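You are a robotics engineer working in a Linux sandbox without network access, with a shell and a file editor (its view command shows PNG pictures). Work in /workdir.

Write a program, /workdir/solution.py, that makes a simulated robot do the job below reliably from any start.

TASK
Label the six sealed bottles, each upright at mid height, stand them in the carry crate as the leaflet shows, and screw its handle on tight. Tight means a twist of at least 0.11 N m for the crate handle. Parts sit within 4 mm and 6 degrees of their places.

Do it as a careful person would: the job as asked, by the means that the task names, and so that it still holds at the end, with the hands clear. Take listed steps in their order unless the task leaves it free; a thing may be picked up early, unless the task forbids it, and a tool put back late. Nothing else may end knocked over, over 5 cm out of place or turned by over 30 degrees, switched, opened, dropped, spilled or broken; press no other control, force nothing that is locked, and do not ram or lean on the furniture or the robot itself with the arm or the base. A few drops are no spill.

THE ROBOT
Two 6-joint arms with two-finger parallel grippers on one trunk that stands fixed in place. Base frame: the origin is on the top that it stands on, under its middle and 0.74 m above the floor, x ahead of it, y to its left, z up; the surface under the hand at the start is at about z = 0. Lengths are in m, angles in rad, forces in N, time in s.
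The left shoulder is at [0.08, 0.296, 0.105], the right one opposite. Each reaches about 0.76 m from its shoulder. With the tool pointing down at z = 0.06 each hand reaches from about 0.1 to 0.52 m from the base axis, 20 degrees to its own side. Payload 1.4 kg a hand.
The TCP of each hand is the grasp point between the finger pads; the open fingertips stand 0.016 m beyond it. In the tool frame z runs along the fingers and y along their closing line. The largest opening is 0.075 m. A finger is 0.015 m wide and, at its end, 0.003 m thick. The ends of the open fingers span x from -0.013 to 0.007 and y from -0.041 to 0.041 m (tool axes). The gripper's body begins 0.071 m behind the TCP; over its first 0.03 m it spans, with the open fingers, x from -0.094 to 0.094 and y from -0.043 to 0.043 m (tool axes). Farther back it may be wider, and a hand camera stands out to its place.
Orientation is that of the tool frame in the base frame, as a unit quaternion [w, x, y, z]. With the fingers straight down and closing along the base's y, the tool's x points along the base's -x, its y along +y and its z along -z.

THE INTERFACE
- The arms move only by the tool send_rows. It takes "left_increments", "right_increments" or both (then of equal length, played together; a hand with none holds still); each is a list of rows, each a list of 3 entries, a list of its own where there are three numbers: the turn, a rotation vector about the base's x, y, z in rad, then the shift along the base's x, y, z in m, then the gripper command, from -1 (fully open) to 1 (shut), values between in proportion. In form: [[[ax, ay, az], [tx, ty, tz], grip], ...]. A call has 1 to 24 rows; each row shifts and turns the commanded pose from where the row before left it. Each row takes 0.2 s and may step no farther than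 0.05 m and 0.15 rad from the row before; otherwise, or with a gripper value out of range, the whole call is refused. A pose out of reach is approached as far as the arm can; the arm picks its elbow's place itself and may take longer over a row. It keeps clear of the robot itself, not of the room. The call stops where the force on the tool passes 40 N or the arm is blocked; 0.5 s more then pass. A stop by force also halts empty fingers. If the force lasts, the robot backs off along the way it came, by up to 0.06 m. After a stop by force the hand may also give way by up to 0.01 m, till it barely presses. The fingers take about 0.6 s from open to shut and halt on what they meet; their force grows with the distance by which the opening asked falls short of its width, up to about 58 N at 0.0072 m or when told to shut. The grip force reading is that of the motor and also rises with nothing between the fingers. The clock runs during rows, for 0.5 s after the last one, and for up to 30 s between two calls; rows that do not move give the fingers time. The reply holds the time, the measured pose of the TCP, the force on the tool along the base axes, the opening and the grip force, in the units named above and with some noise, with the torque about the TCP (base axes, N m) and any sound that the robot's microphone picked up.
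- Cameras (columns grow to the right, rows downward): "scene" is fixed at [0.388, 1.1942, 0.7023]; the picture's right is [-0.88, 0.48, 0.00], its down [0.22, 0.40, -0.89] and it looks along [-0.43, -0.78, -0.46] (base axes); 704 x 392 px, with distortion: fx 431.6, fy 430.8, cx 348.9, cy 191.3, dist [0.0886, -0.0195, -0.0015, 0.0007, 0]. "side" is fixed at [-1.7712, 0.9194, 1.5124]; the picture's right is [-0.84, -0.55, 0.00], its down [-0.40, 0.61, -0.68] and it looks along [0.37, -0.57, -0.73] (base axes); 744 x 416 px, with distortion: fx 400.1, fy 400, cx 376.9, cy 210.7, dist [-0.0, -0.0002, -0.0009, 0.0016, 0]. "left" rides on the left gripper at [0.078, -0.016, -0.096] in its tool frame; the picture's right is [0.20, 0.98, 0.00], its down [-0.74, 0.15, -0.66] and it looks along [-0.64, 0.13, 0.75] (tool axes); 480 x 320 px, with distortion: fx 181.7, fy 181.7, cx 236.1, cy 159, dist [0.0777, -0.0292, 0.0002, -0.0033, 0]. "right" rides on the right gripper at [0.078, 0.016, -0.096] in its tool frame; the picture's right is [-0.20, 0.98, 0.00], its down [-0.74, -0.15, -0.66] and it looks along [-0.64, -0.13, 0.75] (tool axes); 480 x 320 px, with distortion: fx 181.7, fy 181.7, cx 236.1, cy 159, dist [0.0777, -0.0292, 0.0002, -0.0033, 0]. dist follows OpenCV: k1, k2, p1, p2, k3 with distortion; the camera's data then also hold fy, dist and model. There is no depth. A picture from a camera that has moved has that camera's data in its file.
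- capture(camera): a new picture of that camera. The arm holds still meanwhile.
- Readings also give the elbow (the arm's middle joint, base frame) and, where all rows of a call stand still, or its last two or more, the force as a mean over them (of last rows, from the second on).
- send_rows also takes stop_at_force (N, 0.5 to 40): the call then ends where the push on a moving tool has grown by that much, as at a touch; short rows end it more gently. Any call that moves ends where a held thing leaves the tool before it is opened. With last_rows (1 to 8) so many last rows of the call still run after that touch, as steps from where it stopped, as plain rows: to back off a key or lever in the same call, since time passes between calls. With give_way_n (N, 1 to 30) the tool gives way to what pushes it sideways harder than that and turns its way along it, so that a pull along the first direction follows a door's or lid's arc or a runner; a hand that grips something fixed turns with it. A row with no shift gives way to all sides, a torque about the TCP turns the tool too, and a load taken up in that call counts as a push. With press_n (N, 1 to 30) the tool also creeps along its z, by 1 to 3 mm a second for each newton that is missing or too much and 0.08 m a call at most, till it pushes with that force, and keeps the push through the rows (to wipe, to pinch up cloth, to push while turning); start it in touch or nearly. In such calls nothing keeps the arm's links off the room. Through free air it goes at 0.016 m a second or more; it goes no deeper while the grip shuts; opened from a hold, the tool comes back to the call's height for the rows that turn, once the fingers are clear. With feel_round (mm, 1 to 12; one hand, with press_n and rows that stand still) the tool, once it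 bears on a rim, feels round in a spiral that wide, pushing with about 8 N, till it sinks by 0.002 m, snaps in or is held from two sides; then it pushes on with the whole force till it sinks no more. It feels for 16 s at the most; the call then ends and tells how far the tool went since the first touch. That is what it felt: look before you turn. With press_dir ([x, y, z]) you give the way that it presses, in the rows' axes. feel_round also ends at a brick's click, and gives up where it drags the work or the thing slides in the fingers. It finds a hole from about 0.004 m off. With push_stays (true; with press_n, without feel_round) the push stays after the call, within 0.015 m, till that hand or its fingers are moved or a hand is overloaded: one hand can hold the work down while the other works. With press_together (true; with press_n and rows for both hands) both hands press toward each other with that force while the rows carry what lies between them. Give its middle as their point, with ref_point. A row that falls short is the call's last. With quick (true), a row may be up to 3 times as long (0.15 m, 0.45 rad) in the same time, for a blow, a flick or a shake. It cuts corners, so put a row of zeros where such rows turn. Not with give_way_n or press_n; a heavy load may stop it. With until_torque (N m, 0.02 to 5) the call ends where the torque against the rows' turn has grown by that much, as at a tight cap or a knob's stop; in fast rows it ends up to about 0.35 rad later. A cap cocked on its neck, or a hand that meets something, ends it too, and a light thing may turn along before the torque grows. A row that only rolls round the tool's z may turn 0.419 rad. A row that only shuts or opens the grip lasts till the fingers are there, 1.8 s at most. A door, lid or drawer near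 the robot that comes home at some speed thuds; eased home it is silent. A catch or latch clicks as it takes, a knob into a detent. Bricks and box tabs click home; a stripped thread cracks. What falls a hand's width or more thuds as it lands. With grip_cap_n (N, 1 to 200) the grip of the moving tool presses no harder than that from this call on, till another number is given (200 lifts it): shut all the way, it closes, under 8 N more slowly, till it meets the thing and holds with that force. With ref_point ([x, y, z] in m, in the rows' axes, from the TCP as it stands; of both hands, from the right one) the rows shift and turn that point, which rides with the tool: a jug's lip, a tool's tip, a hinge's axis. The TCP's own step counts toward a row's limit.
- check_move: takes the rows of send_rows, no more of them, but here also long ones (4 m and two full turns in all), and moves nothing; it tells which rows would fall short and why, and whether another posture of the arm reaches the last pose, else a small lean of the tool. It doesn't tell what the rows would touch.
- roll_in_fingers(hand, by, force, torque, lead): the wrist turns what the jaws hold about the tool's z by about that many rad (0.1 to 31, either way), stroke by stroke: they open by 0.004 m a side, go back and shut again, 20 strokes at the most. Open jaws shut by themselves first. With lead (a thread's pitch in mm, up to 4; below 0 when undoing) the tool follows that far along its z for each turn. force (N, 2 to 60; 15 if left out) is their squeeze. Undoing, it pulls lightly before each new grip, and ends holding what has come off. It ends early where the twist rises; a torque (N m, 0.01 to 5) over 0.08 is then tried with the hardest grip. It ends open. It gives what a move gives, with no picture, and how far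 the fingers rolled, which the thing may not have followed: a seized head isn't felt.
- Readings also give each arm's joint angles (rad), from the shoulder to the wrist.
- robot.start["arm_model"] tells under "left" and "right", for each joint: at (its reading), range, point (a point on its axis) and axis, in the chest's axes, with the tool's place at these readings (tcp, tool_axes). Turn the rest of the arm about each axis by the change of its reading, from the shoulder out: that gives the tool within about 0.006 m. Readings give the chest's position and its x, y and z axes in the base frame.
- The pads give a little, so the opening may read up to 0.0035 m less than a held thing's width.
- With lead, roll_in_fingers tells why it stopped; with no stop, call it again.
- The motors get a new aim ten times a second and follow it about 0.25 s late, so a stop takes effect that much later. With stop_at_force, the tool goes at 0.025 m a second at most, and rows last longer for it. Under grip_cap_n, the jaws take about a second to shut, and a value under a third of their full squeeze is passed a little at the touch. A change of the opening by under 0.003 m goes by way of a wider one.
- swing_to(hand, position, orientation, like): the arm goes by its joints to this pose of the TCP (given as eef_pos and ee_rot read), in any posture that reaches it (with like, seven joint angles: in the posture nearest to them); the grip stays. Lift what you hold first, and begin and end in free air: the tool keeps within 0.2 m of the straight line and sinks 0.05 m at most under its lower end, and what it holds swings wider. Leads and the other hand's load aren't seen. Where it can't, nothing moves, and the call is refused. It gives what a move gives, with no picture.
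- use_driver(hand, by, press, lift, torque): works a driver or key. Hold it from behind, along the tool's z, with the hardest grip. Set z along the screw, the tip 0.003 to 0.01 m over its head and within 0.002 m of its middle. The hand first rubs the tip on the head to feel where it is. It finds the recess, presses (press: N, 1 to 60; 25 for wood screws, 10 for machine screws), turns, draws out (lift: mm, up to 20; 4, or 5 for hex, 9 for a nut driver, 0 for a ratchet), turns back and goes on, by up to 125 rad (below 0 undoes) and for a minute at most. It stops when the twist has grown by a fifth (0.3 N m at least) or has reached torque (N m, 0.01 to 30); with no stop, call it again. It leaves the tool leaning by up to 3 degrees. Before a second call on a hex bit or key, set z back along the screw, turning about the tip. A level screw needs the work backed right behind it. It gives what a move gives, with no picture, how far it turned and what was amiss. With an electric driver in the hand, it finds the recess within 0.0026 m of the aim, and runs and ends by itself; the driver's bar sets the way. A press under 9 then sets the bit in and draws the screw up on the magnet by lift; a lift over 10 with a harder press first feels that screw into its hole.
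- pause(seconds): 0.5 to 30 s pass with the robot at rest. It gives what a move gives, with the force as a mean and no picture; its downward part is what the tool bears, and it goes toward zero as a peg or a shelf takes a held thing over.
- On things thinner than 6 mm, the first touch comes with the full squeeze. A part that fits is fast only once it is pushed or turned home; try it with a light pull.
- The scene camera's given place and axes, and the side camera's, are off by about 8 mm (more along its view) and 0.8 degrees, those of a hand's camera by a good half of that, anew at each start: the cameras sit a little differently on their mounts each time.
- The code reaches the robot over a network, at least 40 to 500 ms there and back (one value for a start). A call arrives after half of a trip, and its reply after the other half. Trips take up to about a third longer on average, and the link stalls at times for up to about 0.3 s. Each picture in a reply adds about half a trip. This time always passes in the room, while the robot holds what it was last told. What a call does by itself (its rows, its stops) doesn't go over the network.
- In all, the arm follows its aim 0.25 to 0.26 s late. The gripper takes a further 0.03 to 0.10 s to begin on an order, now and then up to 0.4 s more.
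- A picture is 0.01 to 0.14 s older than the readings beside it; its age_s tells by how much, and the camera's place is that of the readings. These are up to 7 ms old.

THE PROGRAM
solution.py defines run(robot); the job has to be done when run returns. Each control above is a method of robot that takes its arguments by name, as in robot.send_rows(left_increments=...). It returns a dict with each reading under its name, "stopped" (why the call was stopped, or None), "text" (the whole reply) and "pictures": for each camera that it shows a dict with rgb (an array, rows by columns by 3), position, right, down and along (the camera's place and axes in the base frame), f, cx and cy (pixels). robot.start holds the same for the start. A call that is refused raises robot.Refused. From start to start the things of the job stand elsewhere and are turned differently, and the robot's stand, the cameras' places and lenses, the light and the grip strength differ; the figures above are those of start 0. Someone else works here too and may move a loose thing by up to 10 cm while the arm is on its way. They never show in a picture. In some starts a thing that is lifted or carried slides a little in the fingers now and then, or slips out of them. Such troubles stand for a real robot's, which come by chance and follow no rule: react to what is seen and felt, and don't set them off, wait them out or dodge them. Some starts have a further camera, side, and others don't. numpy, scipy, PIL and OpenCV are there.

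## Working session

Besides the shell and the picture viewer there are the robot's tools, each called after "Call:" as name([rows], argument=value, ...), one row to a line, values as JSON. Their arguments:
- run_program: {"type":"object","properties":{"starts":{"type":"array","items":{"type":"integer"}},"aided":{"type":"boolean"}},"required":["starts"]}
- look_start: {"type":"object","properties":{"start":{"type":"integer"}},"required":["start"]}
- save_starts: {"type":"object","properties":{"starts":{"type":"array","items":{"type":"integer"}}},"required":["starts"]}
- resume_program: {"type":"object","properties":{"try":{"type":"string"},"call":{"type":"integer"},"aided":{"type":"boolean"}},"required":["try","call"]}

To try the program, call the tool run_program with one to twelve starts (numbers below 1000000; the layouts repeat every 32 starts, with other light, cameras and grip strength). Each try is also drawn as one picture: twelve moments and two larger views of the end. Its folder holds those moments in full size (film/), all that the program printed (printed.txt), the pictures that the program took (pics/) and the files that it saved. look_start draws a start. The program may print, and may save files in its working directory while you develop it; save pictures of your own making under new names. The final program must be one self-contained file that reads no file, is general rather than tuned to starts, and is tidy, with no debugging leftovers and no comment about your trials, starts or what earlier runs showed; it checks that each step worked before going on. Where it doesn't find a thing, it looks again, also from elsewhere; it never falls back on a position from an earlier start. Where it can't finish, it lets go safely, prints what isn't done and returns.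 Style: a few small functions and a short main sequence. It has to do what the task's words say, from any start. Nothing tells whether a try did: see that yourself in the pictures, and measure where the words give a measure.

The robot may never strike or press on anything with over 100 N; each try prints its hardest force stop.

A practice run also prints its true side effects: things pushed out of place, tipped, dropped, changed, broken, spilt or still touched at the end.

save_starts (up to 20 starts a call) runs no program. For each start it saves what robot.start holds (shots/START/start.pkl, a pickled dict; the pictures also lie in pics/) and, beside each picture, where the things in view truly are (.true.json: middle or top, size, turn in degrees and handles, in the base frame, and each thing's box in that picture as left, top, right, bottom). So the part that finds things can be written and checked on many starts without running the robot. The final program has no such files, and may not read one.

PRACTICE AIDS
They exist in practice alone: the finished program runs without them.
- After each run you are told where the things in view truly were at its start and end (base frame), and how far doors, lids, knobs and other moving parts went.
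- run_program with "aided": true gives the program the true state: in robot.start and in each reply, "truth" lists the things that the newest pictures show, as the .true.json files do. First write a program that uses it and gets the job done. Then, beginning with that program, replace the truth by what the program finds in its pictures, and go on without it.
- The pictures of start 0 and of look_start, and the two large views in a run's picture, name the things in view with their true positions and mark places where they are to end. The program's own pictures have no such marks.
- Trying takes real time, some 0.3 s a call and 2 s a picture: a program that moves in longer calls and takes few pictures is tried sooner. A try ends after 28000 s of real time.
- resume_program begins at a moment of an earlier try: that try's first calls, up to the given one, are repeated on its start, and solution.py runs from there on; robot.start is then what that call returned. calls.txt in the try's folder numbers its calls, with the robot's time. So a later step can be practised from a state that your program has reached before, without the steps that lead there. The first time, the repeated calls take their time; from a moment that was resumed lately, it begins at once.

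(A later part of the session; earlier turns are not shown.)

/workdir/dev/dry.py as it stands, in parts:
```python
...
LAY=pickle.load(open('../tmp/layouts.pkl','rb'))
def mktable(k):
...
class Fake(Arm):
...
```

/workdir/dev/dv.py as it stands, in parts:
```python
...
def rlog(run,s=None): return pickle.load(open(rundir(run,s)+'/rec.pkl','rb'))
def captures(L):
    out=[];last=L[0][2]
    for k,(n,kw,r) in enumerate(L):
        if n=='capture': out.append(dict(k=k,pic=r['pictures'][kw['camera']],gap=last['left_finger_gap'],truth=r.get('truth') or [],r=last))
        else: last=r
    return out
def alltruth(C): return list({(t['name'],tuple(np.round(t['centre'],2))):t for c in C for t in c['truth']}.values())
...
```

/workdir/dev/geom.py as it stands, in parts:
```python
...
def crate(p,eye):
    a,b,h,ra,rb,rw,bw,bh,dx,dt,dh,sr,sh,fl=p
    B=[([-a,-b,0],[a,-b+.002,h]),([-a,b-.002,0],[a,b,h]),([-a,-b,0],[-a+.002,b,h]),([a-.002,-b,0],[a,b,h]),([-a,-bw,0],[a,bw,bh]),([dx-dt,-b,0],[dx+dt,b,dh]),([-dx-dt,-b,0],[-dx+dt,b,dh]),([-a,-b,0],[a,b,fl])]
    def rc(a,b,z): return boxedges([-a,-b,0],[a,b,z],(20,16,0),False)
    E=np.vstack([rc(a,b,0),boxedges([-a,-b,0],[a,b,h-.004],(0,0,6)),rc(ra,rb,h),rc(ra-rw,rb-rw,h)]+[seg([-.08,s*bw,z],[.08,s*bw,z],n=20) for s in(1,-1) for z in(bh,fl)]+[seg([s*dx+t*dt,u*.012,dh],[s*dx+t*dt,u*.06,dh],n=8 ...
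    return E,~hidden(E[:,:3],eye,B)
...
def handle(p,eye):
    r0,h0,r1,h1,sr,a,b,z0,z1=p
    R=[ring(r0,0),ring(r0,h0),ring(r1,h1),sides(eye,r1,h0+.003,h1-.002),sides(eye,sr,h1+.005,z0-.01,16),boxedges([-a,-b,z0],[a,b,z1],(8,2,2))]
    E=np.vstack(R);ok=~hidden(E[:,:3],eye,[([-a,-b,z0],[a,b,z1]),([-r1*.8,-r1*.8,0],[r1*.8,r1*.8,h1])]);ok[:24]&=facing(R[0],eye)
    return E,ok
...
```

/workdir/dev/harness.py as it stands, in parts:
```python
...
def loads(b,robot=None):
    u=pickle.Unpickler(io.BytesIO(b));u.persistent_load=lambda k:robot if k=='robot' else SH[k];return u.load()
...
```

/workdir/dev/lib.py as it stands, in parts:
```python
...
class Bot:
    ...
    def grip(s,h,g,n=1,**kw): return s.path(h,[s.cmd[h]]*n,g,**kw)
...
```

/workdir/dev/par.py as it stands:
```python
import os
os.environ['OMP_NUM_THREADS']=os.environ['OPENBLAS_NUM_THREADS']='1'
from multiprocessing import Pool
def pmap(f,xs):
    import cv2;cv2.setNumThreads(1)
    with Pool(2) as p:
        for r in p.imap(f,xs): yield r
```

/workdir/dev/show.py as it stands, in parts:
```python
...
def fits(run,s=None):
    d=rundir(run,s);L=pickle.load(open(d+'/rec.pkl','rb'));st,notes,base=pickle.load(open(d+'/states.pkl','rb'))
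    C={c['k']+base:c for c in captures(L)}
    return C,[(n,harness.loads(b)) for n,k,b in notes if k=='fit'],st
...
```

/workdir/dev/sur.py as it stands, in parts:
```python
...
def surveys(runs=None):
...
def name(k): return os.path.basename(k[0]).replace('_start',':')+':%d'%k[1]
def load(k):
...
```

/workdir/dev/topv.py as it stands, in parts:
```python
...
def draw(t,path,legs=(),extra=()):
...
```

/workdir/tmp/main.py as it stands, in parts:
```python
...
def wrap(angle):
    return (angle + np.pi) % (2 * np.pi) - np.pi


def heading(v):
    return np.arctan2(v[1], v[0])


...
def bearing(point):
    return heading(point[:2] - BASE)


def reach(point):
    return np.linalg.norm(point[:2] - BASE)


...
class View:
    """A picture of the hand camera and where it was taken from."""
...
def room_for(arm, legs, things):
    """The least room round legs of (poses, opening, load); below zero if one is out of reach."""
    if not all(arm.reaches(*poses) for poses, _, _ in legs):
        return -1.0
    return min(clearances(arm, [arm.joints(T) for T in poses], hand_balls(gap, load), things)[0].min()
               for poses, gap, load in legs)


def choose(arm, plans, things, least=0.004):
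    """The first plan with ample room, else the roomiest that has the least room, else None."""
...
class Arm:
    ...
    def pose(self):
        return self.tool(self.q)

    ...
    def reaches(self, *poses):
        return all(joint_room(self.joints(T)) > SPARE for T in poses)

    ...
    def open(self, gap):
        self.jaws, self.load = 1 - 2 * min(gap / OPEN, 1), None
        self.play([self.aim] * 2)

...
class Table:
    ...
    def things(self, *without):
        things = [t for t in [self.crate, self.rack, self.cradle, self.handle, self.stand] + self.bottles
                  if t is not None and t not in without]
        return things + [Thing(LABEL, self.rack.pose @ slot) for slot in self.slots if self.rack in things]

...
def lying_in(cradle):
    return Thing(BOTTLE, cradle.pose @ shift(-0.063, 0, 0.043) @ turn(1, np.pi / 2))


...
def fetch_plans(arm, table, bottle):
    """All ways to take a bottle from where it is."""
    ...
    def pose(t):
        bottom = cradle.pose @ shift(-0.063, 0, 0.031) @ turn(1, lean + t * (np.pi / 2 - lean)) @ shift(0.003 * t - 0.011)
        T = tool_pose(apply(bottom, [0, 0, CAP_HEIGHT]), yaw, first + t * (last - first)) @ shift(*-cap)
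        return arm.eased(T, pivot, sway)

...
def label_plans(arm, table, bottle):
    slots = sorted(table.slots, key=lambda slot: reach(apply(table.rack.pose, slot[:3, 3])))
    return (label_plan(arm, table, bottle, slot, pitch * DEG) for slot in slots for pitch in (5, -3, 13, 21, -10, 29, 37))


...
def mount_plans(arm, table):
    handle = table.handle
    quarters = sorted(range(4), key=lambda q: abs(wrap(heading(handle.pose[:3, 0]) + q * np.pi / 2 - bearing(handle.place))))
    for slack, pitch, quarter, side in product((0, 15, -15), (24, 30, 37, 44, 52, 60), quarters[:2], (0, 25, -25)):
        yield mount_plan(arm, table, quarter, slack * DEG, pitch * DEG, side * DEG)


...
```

View /workdir/tmp/a.png

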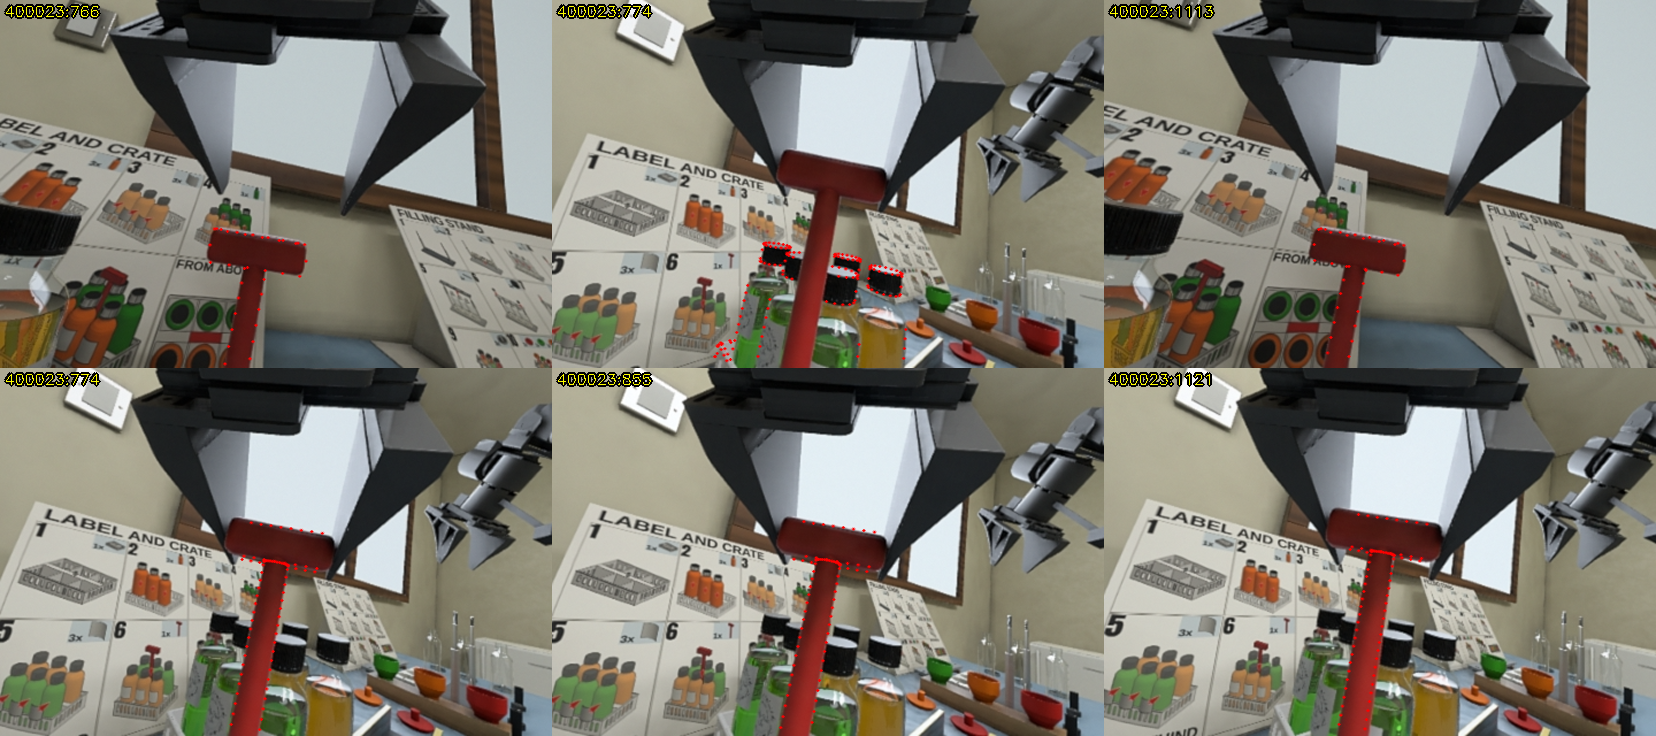

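```bash
cd /workdir; cat dev/dry.py; for d in runs/03[678]_*; do grep -A12 "take_handle" $d/log.txt | grep "fit handle views 1 \|pitch\|gap\| load" | head -4 | awk -v d=${d:5} 'BEGIN{printf "%s",d} /fit handle/{match($0,/hits.*\] z/);printf " %s",substr($0,RSTART,RLENGTH-2)} /pitch/{printf " p%s",$NF} /gap/{printf " g%s",$3} /load/{match($0,/load.*tilt [0-9]+/);printf " %s",substr($0,RSTART,RLENGTH)} END{print ""}' | tr -s ' '; done
```

```text
from par import *
from dv import *
import sys,traceback
LAY=pickle.load(open('../tmp/layouts.pkl','rb'))
def mktable(k):
    s,T=LAY[k];t=Table();t.crate=Thing(CRATE,tpose(named(T,'carry crate')[0]))
    c=named(T,'bottle cradle');t.cradle=Thing(CRADLE,tpose(c[0]))
    lb=named(T,'sticky label');t.rack=Thing(RACK,tpose(dict(centre=np.mean([l['centre'] for l in lb],0),yaw=lb[0]['yaw'])))
    t.handle=Thing(HANDLE,tpose(named(T,'crate handle')[0])@shift(z=.01));t.stand=Thing(STAND,on_table(*t.handle.place[:2]))
    rng=np.random.default_rng(k);cols=list(rng.permutation(['amber']*3+['green']*3))
    for b,c in zip(named(T,'sealed bottle'),cols):
        if b['centre'][2]>.05: P=on_table(*b['centre'][:2])
        else: P=shift(*b['centre'])@turn(2,(b['yaw']+CAPDIR.get((k,round(b['centre'][0],2)),90))*DEG)@turn(1,np.pi/2)@shift(z=-.0785)
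        t.bottles.append(Thing(BOTTLE,P,c))
    lf=[t.crate.place[0]+.21,t.crate.place[1]];ymax=max(b.middle[1] for b in t.bottles)+.04
    X,Y=GRID[...,0],GRID[...,1];bare=(X>-.04)&(X<.56)&(Y<max(ymax,.45))&(Y>t.rack.place[1]-.06)&~((X>lf[0]-.097)&(abs(Y-lf[1])<.21))
    t.bare=cv2.distanceTransform(bare.astype(np.uint8),cv2.DIST_L2,5)*CELL
    return t
CAPDIR={(31,.23):-90,(19,.25):-90}
class Fake(Arm):
    def __init__(s,table):
        s.side=1;s.offsets=np.zeros(6);s.base=np.eye(4);s.mount=MOUNT;s.load=None;s.q=s.aim=ik(tool_pose(polar(0,.28,.34),0,42*DEG));s.gap=.075;s.jaws=-1;s.rows=0;s.table=table;s.moment=s.force=0;s.looks=0
    def play(s,postures,**o):
        P=np.array(postures)
        if joint_room(P).min()<.005: raise Setback('out of reach %s'%np.round(P[joint_room(P).argmin()],2))
        T=fk(np.vstack([s.aim,P]))
        for m,w in map(step_between,T,T[1:]): assert np.linalg.norm(m)<.05 and np.linalg.norm(w)<.15,'row too long'
        s.q=s.aim=P[-1];s.rows+=len(P)
        if s.jaws<1: s.gap=(1-s.jaws)*OPEN/2
    def take(s,load,width,force,way,step=.008): s.jaws=1.;s.gap=width;s.load=load;s.glide(*way,step=step)
    def look(s): s.looks+=1
M.locate=lambda *a,**k:np.eye(4)
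M.check_load=lambda *a:np.eye(4)
Fake.grip_force=0
def fsink(arm,hover,depth):
    arm.play([arm.joints(shift(z=-t*depth)@hover) for t in (.3,.6,1)]);return {.033:.025,.017:.0155,.013:-.001}[depth]
M.sink=fsink
tb0=M.turn_bar
def ftb(arm,entry,angle):
    r=tb0(arm,entry,angle);arm.turned=getattr(arm,'turned',0)+angle-20*DEG;return arm.turned>6*np.pi
M.turn_bar=ftb
def fl(views,bottle,others,move=None):
    if not bottle.upright: bottle.pose=bottle.pose@turn(2,np.arctan2(bottle.pose[2,1],bottle.pose[2,0]))
    bottle.spin_known=True;return .075
M.find_label=fl
M.print=lambda *a:None
def one(k):
    t0=time.time();log=[]
    try:
        t=mktable(k);arm=Fake(t)
        for nm,c in(('pick_up','p'),('raise_up','r'),('lay_in_cradle','L'),('stick_label','S'),('stand_down','d'),('put_in_crate','C'),('carry_to_cradle','K'),('mount_handle','H'),('tighten','t')):
            f=ORIG.setdefault(nm,getattr(M,nm))
            setattr(M,nm,(lambda f,c:lambda *a,**kw:(log.append(c),f(*a,**kw))[1])(f,c))
        n=0
        if os.environ.get('H'):
            t.slots=[]
            for b,c in zip(t.bottles,CELLS): b.pose=t.crate.pose@c;b.labelled=True
        if OFF: arm.offsets=np.random.default_rng(k+100*OFF).uniform(-1,1,6)*[.5,.5,2.5,2.5,3,4]*DEG;arm.base=base_error(arm.offsets)
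        while M.labelling_step(arm,t) or (not os.environ.get('P1') and (M.crating_step(arm,t) or hasattr(M,'handle_step') and M.handle_step(arm,t))):
            n+=1
            if n>55: raise Setback('loop')
        r='ok'
    except Exception as e:
        tb=traceback.extract_tb(e.__traceback__);r=repr(e)+' @'+'>'.join(f.name for f in tb[1:] if f.name!='<lambda>')
        if not isinstance(e,Setback): r+=':%d'%tb[-1].lineno
    return '%2d %s %s %.0fs'%(k,''.join(log).replace('pLSrd','*').replace('pC','C').replace('pd'*5,'#'),r,time.time()-t0)
ORIG={};OFF=int(os.environ.get('OFF',0))
if __name__=='__main__':
    for l in pmap(one,[int(a) for a in sys.argv[1:]] or sorted(LAY)): print(l,flush=True)
036_start100002
036_start100003 hits 0.44 err [2.1 3.4] p24 g58.4 load [-3.1 0.7 2.2] [-0.4 -1.3 0. ] err [ 0.7 -1.1] z 163.0 tilt 0
036_start100007
036_start200004
036_start200005
036_start200006
037_start100009
037_start100010 hits 0.43 err [ 3.7 -2.9] p24 g56.9 load [ 4.3 1.1 -1.1] [-0.3 1.2 0. ] err [2.3 1.8] z 161.0 tilt 1
037_start100011 hits 0.49 err [-4.4 -5.7] p24 g15.3 load [ 1.3 1.6 -1.3] [-0.5 0.6 0. ] err [2.3 0.6] z 163.0 tilt 2
037_start200002 hits 0.56 err [ 3.6 -1.9] p24 g56.7 load [ 2.7 0.1 -1.1] [ 0.1 0.8 -0. ] err [1.4 0.7] z 162.0 tilt 1
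037_start200003 hits 0.36 err [-0.2 -3.6] p24 g57.2 load [ 2.1 2.1 -0.3] [-0.8 0.4 0. ] err [2.1 3.4] z 161.0 tilt 2
037_start200007
038_start300000
038_start300008
038_start400003 hits 0.42 err [-1.7 -2.4] p24 g57.2 load [ 1.7 0.9 -1.5] [-0.4 -0.1 0. ] err [-0.7 2.5] z 161.0 tilt 1
038_start400012 hits 0.55 err [ 3.6 -0.1] p30 g57.2 load [ 0.2 -0.1 -1.7] [ 0.1 0.9 -0. ] err [ 2.3 -3.1] z 160.0 tilt 0
038_start400023 hits 0.28 err [11.1 -2.1] hits 0.29 err [ 9.6 -2.2] hits 0.41 err [ 5.8 -1.4] p60
038_start400031
```

```bash
cd /workdir/dev; cat > /tmp/q.py <<'EOF'
from dry import *
def one(k):
    t=mktable(k);arm=Fake(t);sl=list(t.slots);lying=lying_in(t.cradle);P=[]
    for s in sl:
        p=choose(arm,(p for p in label_plans(arm,t,lying) if p.slot is s),t.things(t.cradle,t.rack,*t.bottles));P.append(p and round(np.arccos(-p.grip[2,2])/DEG))
    t.slots=[]
    for b,c in zip(t.bottles,CELLS): b.pose=t.crate.pose@c;b.labelled=True
    p=choose(arm,mount_plans(arm,t),t.things(t.handle),.001)
    return '%2d handle r %.2f p %s w %s crate r %.2f yaw-bearing %.0f labels %s'%(k,reach(t.handle.place),p and round(np.arccos(-p.grip[2,2])/DEG),p and p.width,reach(t.crate.place),wrap(2*(heading(t.crate.pose[:3,0])-bearing(t.crate.place)))/2/DEG,P)
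for l in pmap(one,sorted(LAY)): print(l)
EOF
time PYTHONPATH=$PYTHONPATH:. python /tmp/q.py; ALL=1 python ev.py 036 037 038 | grep -v "^$" | head -24
```

```text
 0 handle r 0.56 p 44 w 0.015 crate r 0.40 yaw-bearing -55 labels [5, 13, 21, 5, 5, 21]
 2 handle r 0.40 p 24 w 0.058 crate r 0.39 yaw-bearing 72 labels [5, 5, 5, 5, 5, 5]
 3 handle r 0.41 p 24 w 0.058 crate r 0.36 yaw-bearing 13 labels [5, 5, 5, 3, 5, 5]
 4 handle r 0.40 p 24 w 0.058 crate r 0.35 yaw-bearing 53 labels [5, 5, 5, 5, 5, 5]
 5 handle r 0.49 p 37 w 0.015 crate r 0.35 yaw-bearing -78 labels [5, 5, 5, 5, 5, 5]
 6 handle r 0.48 p 37 w 0.058 crate r 0.37 yaw-bearing -46 labels [5, 5, 21, 5, 5, 5]
 7 handle r 0.44 p 24 w 0.058 crate r 0.36 yaw-bearing 9 labels [5, 5, 5, 5, 5, 5]
 8 handle r 0.48 p 37 w 0.058 crate r 0.36 yaw-bearing -70 labels [5, 5, 5, 5, 5, 5]
 9 handle r 0.50 p 37 w 0.058 crate r 0.39 yaw-bearing -67 labels [5, 5, 13, 5, 5, 5]
10 handle r 0.43 p 24 w 0.058 crate r 0.36 yaw-bearing -25 labels [5, 5, 5, 5, 5, 5]
11 handle r 0.37 p 24 w 0.015 crate r 0.30 yaw-bearing -67 labels [5, 5, 5, 5, 5, 5]
12 handle r 0.46 p 30 w 0.058 crate r 0.38 yaw-bearing -63 labels [5, 5, 5, 5, 5, 5]
13 handle r 0.46 p 30 w 0.015 crate r 0.37 yaw-bearing -55 labels [5, 5, 5, 5, 5, 13]
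14 handle r 0.34 p 24 w 0.015 crate r 0.37 yaw-bearing 86 labels [5, 5, 5, 5, 5, 5]
15 handle r 0.43 p 24 w 0.058 crate r 0.31 yaw-bearing 35 labels [5, 5, 5, 5, 37, None]
16 handle r 0.46 p 30 w 0.058 crate r 0.38 yaw-bearing -70 labels [5, 5, 5, 5, 5, 5]
17 handle r 0.52 p 44 w 0.058 crate r 0.37 yaw-bearing 90 labels [5, 5, 21, 5, 5, 5]
18 handle r 0.38 p 24 w 0.058 crate r 0.35 yaw-bearing -0 labels [5, 5, 5, 5, 5, 5]
19 handle r 0.47 p 30 w 0.058 crate r 0.36 yaw-bearing -69 labels [5, 5, 5, 5, 5, 5]
20 handle r 0.42 p 24 w 0.058 crate r 0.36 yaw-bearing -26 labels [5, 5, 5, 5, 5, 5]
21 handle r 0.47 p 30 w 0.015 crate r 0.35 yaw-bearing -63 labels [5, 5, 5, 5, 5, 5]
22 handle r 0.33 p 24 w 0.058 crate r 0.36 yaw-bearing 0 labels [5, 5, 5, 10, 5, 5]
23 handle r 0.58 p 60 w 0.058 crate r 0.43 yaw-bearing 47 labels [13, 29, 37, 13, 21, 37]
24 handle r 0.40 p 24 w 0.058 crate r 0.35 yaw-bearing -11 labels [5, 5, 5, 5, 5, 5]
25 handle r 0.41 p 24 w 0.058 crate r 0.34 yaw-bearing 67 labels [5, 5, 5, 5, 5, 5]
26 handle r 0.40 p 24 w 0.058 crate r 0.34 yaw-bearing 68 labels [5, 5, 5, 5, 5, 5]
27 handle r 0.47 p 30 w 0.015 crate r 0.38 yaw-bearing -66 labels [5, 5, 5, 5, 5, 5]
28 handle r 0.49 p 30 w 0.058 crate r 0.36 yaw-bearing -53 labels [5, 5, 5, 5, 5, 5]
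29 handle r 0.43 p 24 w 0.015 crate r 0.35 yaw-bearing -70 labels [5, 5, 5, 5, 5, 5]
30 handle r 0.49 p 30 w 0.058 crate r 0.27 yaw-bearing -82 labels [5, 5, 5, 5, 5, 5]
31 handle r 0.43 p 24 w 0.015 crate r 0.28 yaw-bearing 26 labels [5, 5, 5, 5, 5, 5]
bottle 0 34 err [ 1.9 -0.8 -0.2] [3.2 4.4 1.3] rot [ 0.1  0.1 -0. ] hits [23.9 38.7 48.8]
bottle 0.2 143 err [ 1.4 -0.5  0.1] [6.5 6.3 6.5] rot [ 0. -0.  0.] hits [ 8.1 39.1 51.8]
bottle 0.3 28 err [ 2.4 -1.4 -0.9] [3.1 3.4 0.8] rot [ 0.2 -0.1 -0. ] hits [39.8 45.4 56.5]
bottle 0.38 12 err [ 3.4 -2.3 -0.8] [3.3 4.4 1.1] rot [ 0.2 -0.1  0. ] hits [47.4 49.6 59.5]
bottle 0.45 29 err [ 7.3 -1.8 -0.5] [7.7 3.3 1.1] rot [ 0.2  0.  -0. ] hits [24.  37.  51.6]
bottleL 0 19 err [-0.6 -0.2 -0. ] [2.8 2.7 0.5] rot [-0.   0.   0.1] hits [35.  36.5 43.8]
bottleL 0.2 43 err [ 3.1 -3.5 -0.3] [3.2 3.5 0.7] rot [-0.  -0.   0.2] hits [25.  39.2 45.2]
bottleL 0.3 13 err [ 3.4 -2.1  0.2] [2.8 2.6 0.6] rot [-0.  -0.  -0.4] hits [33.6 36.9 42.9]
bottleL 0.38 7 err [ 3.7 -1.2  0.1] [3.6 4.  0.7] rot [-0.  -0.  -0.1] hits [34.9 36.1 45.8]
cradle 0 7 err [ 3.8 -3.2 -0.4] [2.3 1.  0.2] rot [-0.   0.  -0.1] hits [35.8 39.5 43. ]
cradle 0.2 21 err [ 0.4 -1.1 -0.4] [1.2 3.7 0.1] rot [-0.   0.  -0.1] hits [34.7 38.  47.3]
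crate 0 12 err [-0.4 -1.2  0.1] [1.3 2.2 0.5] rot [0.1 0.4 0.1] hits [48.2 49.6 51.9]
crate 0.2 55 err [ 2.4 -0.9  0.8] [2.6 2.1 1.9] rot [-0.1  0.1  0.2] hits [36.5 45.7 50.8]
crate 0.3 79 err [ 3.2 -0.3  0.7] [2.7 2.2 1.6] rot [-0.1  0.  -0.1] hits [41.2 48.8 59. ]
crate 0.38 4 err [11.  -3.2  1. ] [4.3 0.9 1.6] rot [-0.2 -0.1 -1.1] hits [32.5 35.  42.1]
handle 0.2 10 err [-10.9 -11.6  23.7] [14.1 15.1 33.8] rot [-0.1  0.1 -2.2] hits [18.9 25.9 44.5]
handle 0.3 14 err [ 0.1 -4.1  1.6] [3.5 2.3 1.3] rot [-0.  -0.  -0.9] hits [19.5 23.  37.4]
handle 0.38 25 err [ 2.5 -1.9  2. ] [4.1 2.5 1.7] rot [-0.1 -0.1 -2.2] hits [28.  35.3 46.2]
handle 0.45 6 err [  3.7 -12.7  16.7] [ 6.9 42.2 26.1] rot [-0.   0.  -0.9] hits [20.8 24.1 33.5]
bottle 038:400031 58 r0.22 p10 h0.08 [-0.6 -0.9 53.2] [-0.6 -0.9 53.2]
handle 037:100010 650 r0.28 p23 h0.19 [-34.5 -36.5  75.2] [-30.5 -35.2  74.8]
handle 038:400003 721 r0.36 p21 h0.19 [12.1 -7.1  1. ] [12.1 -7.1  1. ]
handle 038:400023 1383 r0.56 p51 h0.21 [ -10.9 -106.8   74.8] [ -10.9 -106.8   74.8]
handle 038:400003 780 r0.36 p19 h0.21 [-0.  -1.6  1. ] [-0.  -1.6  1. ]
real	0m4.713s
user	0m8.358s
sys	0m0.157s
```

```bash
cd /workdir/dev; cat ver.py; cat topv.py | head -30; grep -n "setback\|^\[" ../runs/038_start400031/log.txt | tail -22 | cut -c1-100 | tr '\n' ';'
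```

```text
"""ver.py: hits and tint of close fits, at the right place and with the thing displaced"""
from par import *
from show import *
from harness import NAME
def items(runs):
    for d in runs:
        run,s=os.path.basename(d).split('_start');C,F,st=fits(int(run),s)
        for n,f in F:
            if n in C and sum(m==n for m,_ in F)==1: yield d,n,C[n],f
def measure(v,shape,pose,parts,O):
    th=Thing(shape,pose);move,hits=fit_thing.__wrapped__([v],th,O,parts) if hasattr(fit_thing,'__wrapped__') else fit_thing([v],th,O,parts)
    return move,hits,tint_of(v,th,parts,move,O)
def tint_of(v,th,parts,move,O): return 1-share(v,'table',apply(move@th.pose,th.shape.solids[0].core()),O)
def one(d):
    out=[];rng=np.random.default_rng(0);seen=set()
    for _,n,c,(shape,pose,move,parts,others,tool,cam) in items([d]):
        if n in seen or sum(1 for x in [0]): pass
        v=mkview(c,tool,cam);O=[Thing(s,p) for s,p in others]
        m,h,t=measure(v,shape,pose,parts,O);bad=[]
        for k in range(4):
            a=rng.uniform(0,7);r=rng.uniform(.03,.1);S=shift(r*np.cos(a),r*np.sin(a))
            m2,h2,t2=measure(v,shape,S@pose,parts,O)
            if np.linalg.norm(apply(m2@S@pose,shape.middle)-apply(m@pose,shape.middle))>.008: bad.append((h2,t2))
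        out.append((NAME[shape].split()[-1]+('' if pose[2,2]>.7 else 'L'),os.path.basename(d),n,h,t,bad))
    return out
if __name__=='__main__':
    R=sum(pmap(one,sum((sorted(glob.glob(f'/workdir/runs/{r}_*')) for r in sys.argv[1:]),[])),[])
    for nm in sorted({r[0] for r in R}):
        X=[r for r in R if r[0]==nm];G=np.array([r[3:5] for r in X]);B=np.array(sum((r[5] for r in X),[]))
        print(nm,len(G),'good hits',np.percentile(G[:,0],[0,5,25,50]),'tint',np.percentile(G[:,1],[0,5,25,50]),'| bad hits',np.percentile(B[:,0],[50,75,95,100]),'tint',np.percentile(B[:,1],[50,75,95,100]),'accepted %.2f'%((B>[.3,.75]).all(1).mean()))
        print('   worst',[(r[1][-4:],r[2],round(float(r[3]),2),round(float(r[4]),2)) for r in sorted(X,key=lambda r:r[4])[:4]])
from dv import *
def draw(t,path,legs=(),extra=()):
    S=1000;im=np.full((800,1000,3),255,np.uint8)
    px=lambda p:(int((.75-p[1])*S),int((.68-p[0])*S))
    if t.bare is not None:
        for i,j in zip(*np.nonzero(t.bare[::2,::2]>.04)): cv2.circle(im,px(GRID[2*i,2*j]),1,(200,220,255),-1)
    for poses,gap,load in legs:
        for b in all_balls(poses,gap,load):
            if b[2]-b[3]<.17: cv2.circle(im,px(b),int(b[3]*S),(255,190,255),1)
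    for th in t.things()+[TRUNK,PEDESTAL]+list(extra):
        c={'amber':(230,150,0),'green':(0,160,0)}.get(th.colour,(60,60,60))
        if th.shape is BOTTLE and th.upright: cv2.circle(im,px(th.place),25,c,2)
        else:
            for e in apply(th.pose,th.shape.edges(np.array([0,1e-6,5.]))[:,:3]): cv2.circle(im,px(e),1,c,-1)
        if th.shape is BOTTLE:
            cv2.putText(im,str(t.bottles.index(th))+('L' if th.labelled else '') if th in t.bottles else '?',px(th.middle),0,.5,(0,0,0),1)
            if th.spin_known: cv2.line(im,px(th.point(z=.075)),px(th.point(.03,0,.075)),(255,0,0),2)
    from PIL import Image;Image.fromarray(im).save(path)
268:   447 PRINT setback: no bare bottle can be got at;269:[447 t899] let_go;270:[449 t932] survey;295:   488 PRINT setback: no bare bottle can be got at;296:[488 t974] let_go;297:[490 t1007] survey;322:[529 t1047] pick_up;327:[537 t1096] stand_down r 0.30 az 41;332:[546 t1116] pick_up;337:[553 t1130] lay_in_cradle r 0.20 az 12;342:[564 t1158] take_label;347:[573 t1177] stick_label r 0.16 az -54;357:[586 t1203] raise_up;362:[593 t1219] stand_down r 0.16 az -55;368:   603 PRINT setback: no bare bottle can be got at;369:[603 t1242] let_go;370:[605 t1248] survey;396:   645 PRINT setback: no bare bottle can be got at;397:[645 t1291] let_go;398:[647 t1324] survey;424:   686 PRINT setback: no bare bottle can be got at;425:[686 t1366] let_go;
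```

```bash
cd /workdir/dev; cat > /tmp/q.py <<'EOF'
from show import *
import topv
C,F,st=fits(38,'400031');arm,t=harness.loads(st[max(st)]);print(max(st))
topv.draw(t,'/workdir/tmp/a.png')
b=[b for b in t.bottles if not b.labelled][0];print(b.middle,heading(b.pose[:3,2])/DEG,bearing(b.middle)/DEG,reach(b.middle))
L=rlog(38,'400031');print([(x['centre'],x['yaw'],x['tilt']) for x in alltruth(captures(L)[-19:]) if 'sealed' in x['name']])
for p in fetch_plans(arm,t,b):
    print(p.act.__name__,[[int(arm.reaches(T)) for T in poses] for poses,_,_ in p.legs],'%.3f %.3f'%(room_for(arm,p.legs,t.things(b)),room_for(arm,p.legs,t.things(*t.bottles))))
EOF
PYTHONPATH=$PYTHONPATH:. python /tmp/q.py
```

```text
686
[0.21 0.46 0.03] -125.66606539622919 46.46038374500615 0.22126327442330765
[([0.138, 0.519, 0.079], -67.0, 0), ([0.208, 0.458, 0.025], -35.0, 90), ([0.303, 0.413, 0.079], -39.0, 0), ([0.001, 0.492, 0.079], -118.0, 0), ([0.253, 0.328, 0.079], -38.0, 0), ([0.332, 0.318, 0.079], -100.0, 0)]
carry_to_cradle [[0, 0], [0, 1], [1]] -1.000 -1.000
carry_to_cradle [[0, 0], [0, 1], [1]] -1.000 -1.000
carry_to_cradle [[0, 0], [0, 1], [1]] -1.000 -1.000
carry_to_cradle [[0, 0], [0, 1], [1]] -1.000 -1.000
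carry_to_cradle [[1, 1], [1, 1], [0]] -1.000 -1.000
carry_to_cradle [[1, 1], [1, 1], [0]] -1.000 -1.000
carry_to_cradle [[1, 1], [1, 0], [0]] -1.000 -1.000
carry_to_cradle [[1, 1], [1, 1], [1]] -0.012 -0.012
raise_up [[0, 0], [0, 0, 0, 0, 0, 0], [0]] -1.000 -1.000
raise_up [[0, 0], [0, 0, 0, 0, 0, 0], [0]] -1.000 -1.000
raise_up [[0, 0], [0, 0, 0, 0, 0, 0], [0]] -1.000 -1.000
raise_up [[0, 0], [0, 0, 0, 0, 0, 0], [0]] -1.000 -1.000
raise_up [[0, 0], [0, 0, 0, 0, 0, 0], [0]] -1.000 -1.000
raise_up [[0, 0], [0, 0, 0, 0, 0, 0], [0]] -1.000 -1.000
raise_up [[0, 0], [0, 0, 0, 0, 0, 0], [0]] -1.000 -1.000
raise_up [[1, 1], [1, 1, 1, 1, 1, 1], [1]] -0.017 -0.017
raise_up [[1, 1], [1, 1, 1, 1, 1, 1], [1]] -0.021 -0.021
raise_up [[1, 1], [1, 1, 1, 1, 1, 1], [1]] -0.012 -0.012
```

View /workdir/tmp/a.png

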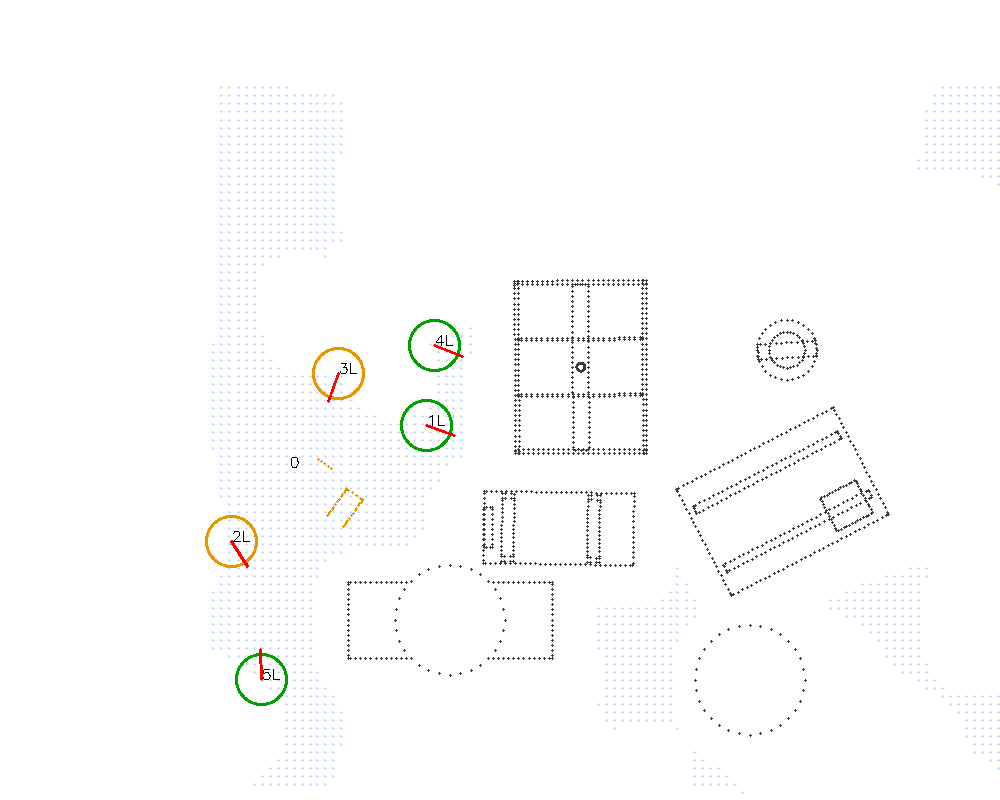

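```bash
cd /workdir/dev; cat ed.py; cat > /tmp/q.py <<'EOF'
from sur import *
def one(k):
    V,T,off,mount=load(k);st=pickle.load(open(k[0]+'/rec.pkl','rb'))[0][2]
    v=View(st['pictures']['left'],.075);m=(v.hues['table']>.5)&(v.clear>.5);S=np.median(v.smooth[m],0)
    B=np.median(np.vstack([v.smooth[(v.hues['table']>.5)&(v.clear>.5)][::50] for v in V]),0)
    return '%s %.2f %.2f %s'%(name(k),m.mean(),S[1]/B[1],S/S[1]/(B/B[1]))
print(' | '.join(pmap(one,[k for k in surveys() if k[1]<10][::2])))
EOF
PYTHONPATH=$PYTHONPATH:. python /tmp/q.py
```

```text
import glob
def path(k): return glob.glob(f'/workdir/src/{k}_*.py')[0]
def sub(k,a,b):
    p=path(k);s=open(p).read();assert s.count(a)==1,(p,a,s.count(a));open(p,'w').write(s.replace(a,b))
def cut(k,a,b,new):
    p=path(k);s=open(p).read();i=s.index(a);j=s.index(b,i+1) if b else len(s);open(p,'w').write(s[:i]+new+s[j:])
031:0:0 0.23 0.89 [0.97 1.   1.01] | 031:36:0 0.37 0.93 [1.02 1.   0.99] | 031:40:0 0.25 1.13 [1.03 1.   0.99] | 031:46:0 0.39 0.95 [1. 1. 1.] | 031:55:0 0.22 1.13 [1.   1.   0.99] | 031:63:0 0.20 0.97 [0.98 1.   1.  ] | 032:34:3 0.40 1.14 [1.01 1.   1.  ] | 036:100003:3 0.40 1.03 [1.02 1.   1.  ] | 036:200004:3 0.36 1.02 [1.01 1.   1.  ] | 036:200006:3 0.20 1.39 [1.02 1.   0.98] | 037:100010:3 0.38 1.10 [1.01 1.   1.  ] | 037:200002:3 0.40 1.08 [1.01 1.   1.  ] | 037:200007:3 0.30 1.20 [1.   1.   0.99] | 038:300008:3 0.24 1.21 [1.03 1.   0.99] | 038:400012:3 0.25 1.20 [1.01 1.   1.  ] | 038:400031:3 0.15 0.95 [0.99 1.   1.  ]
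```

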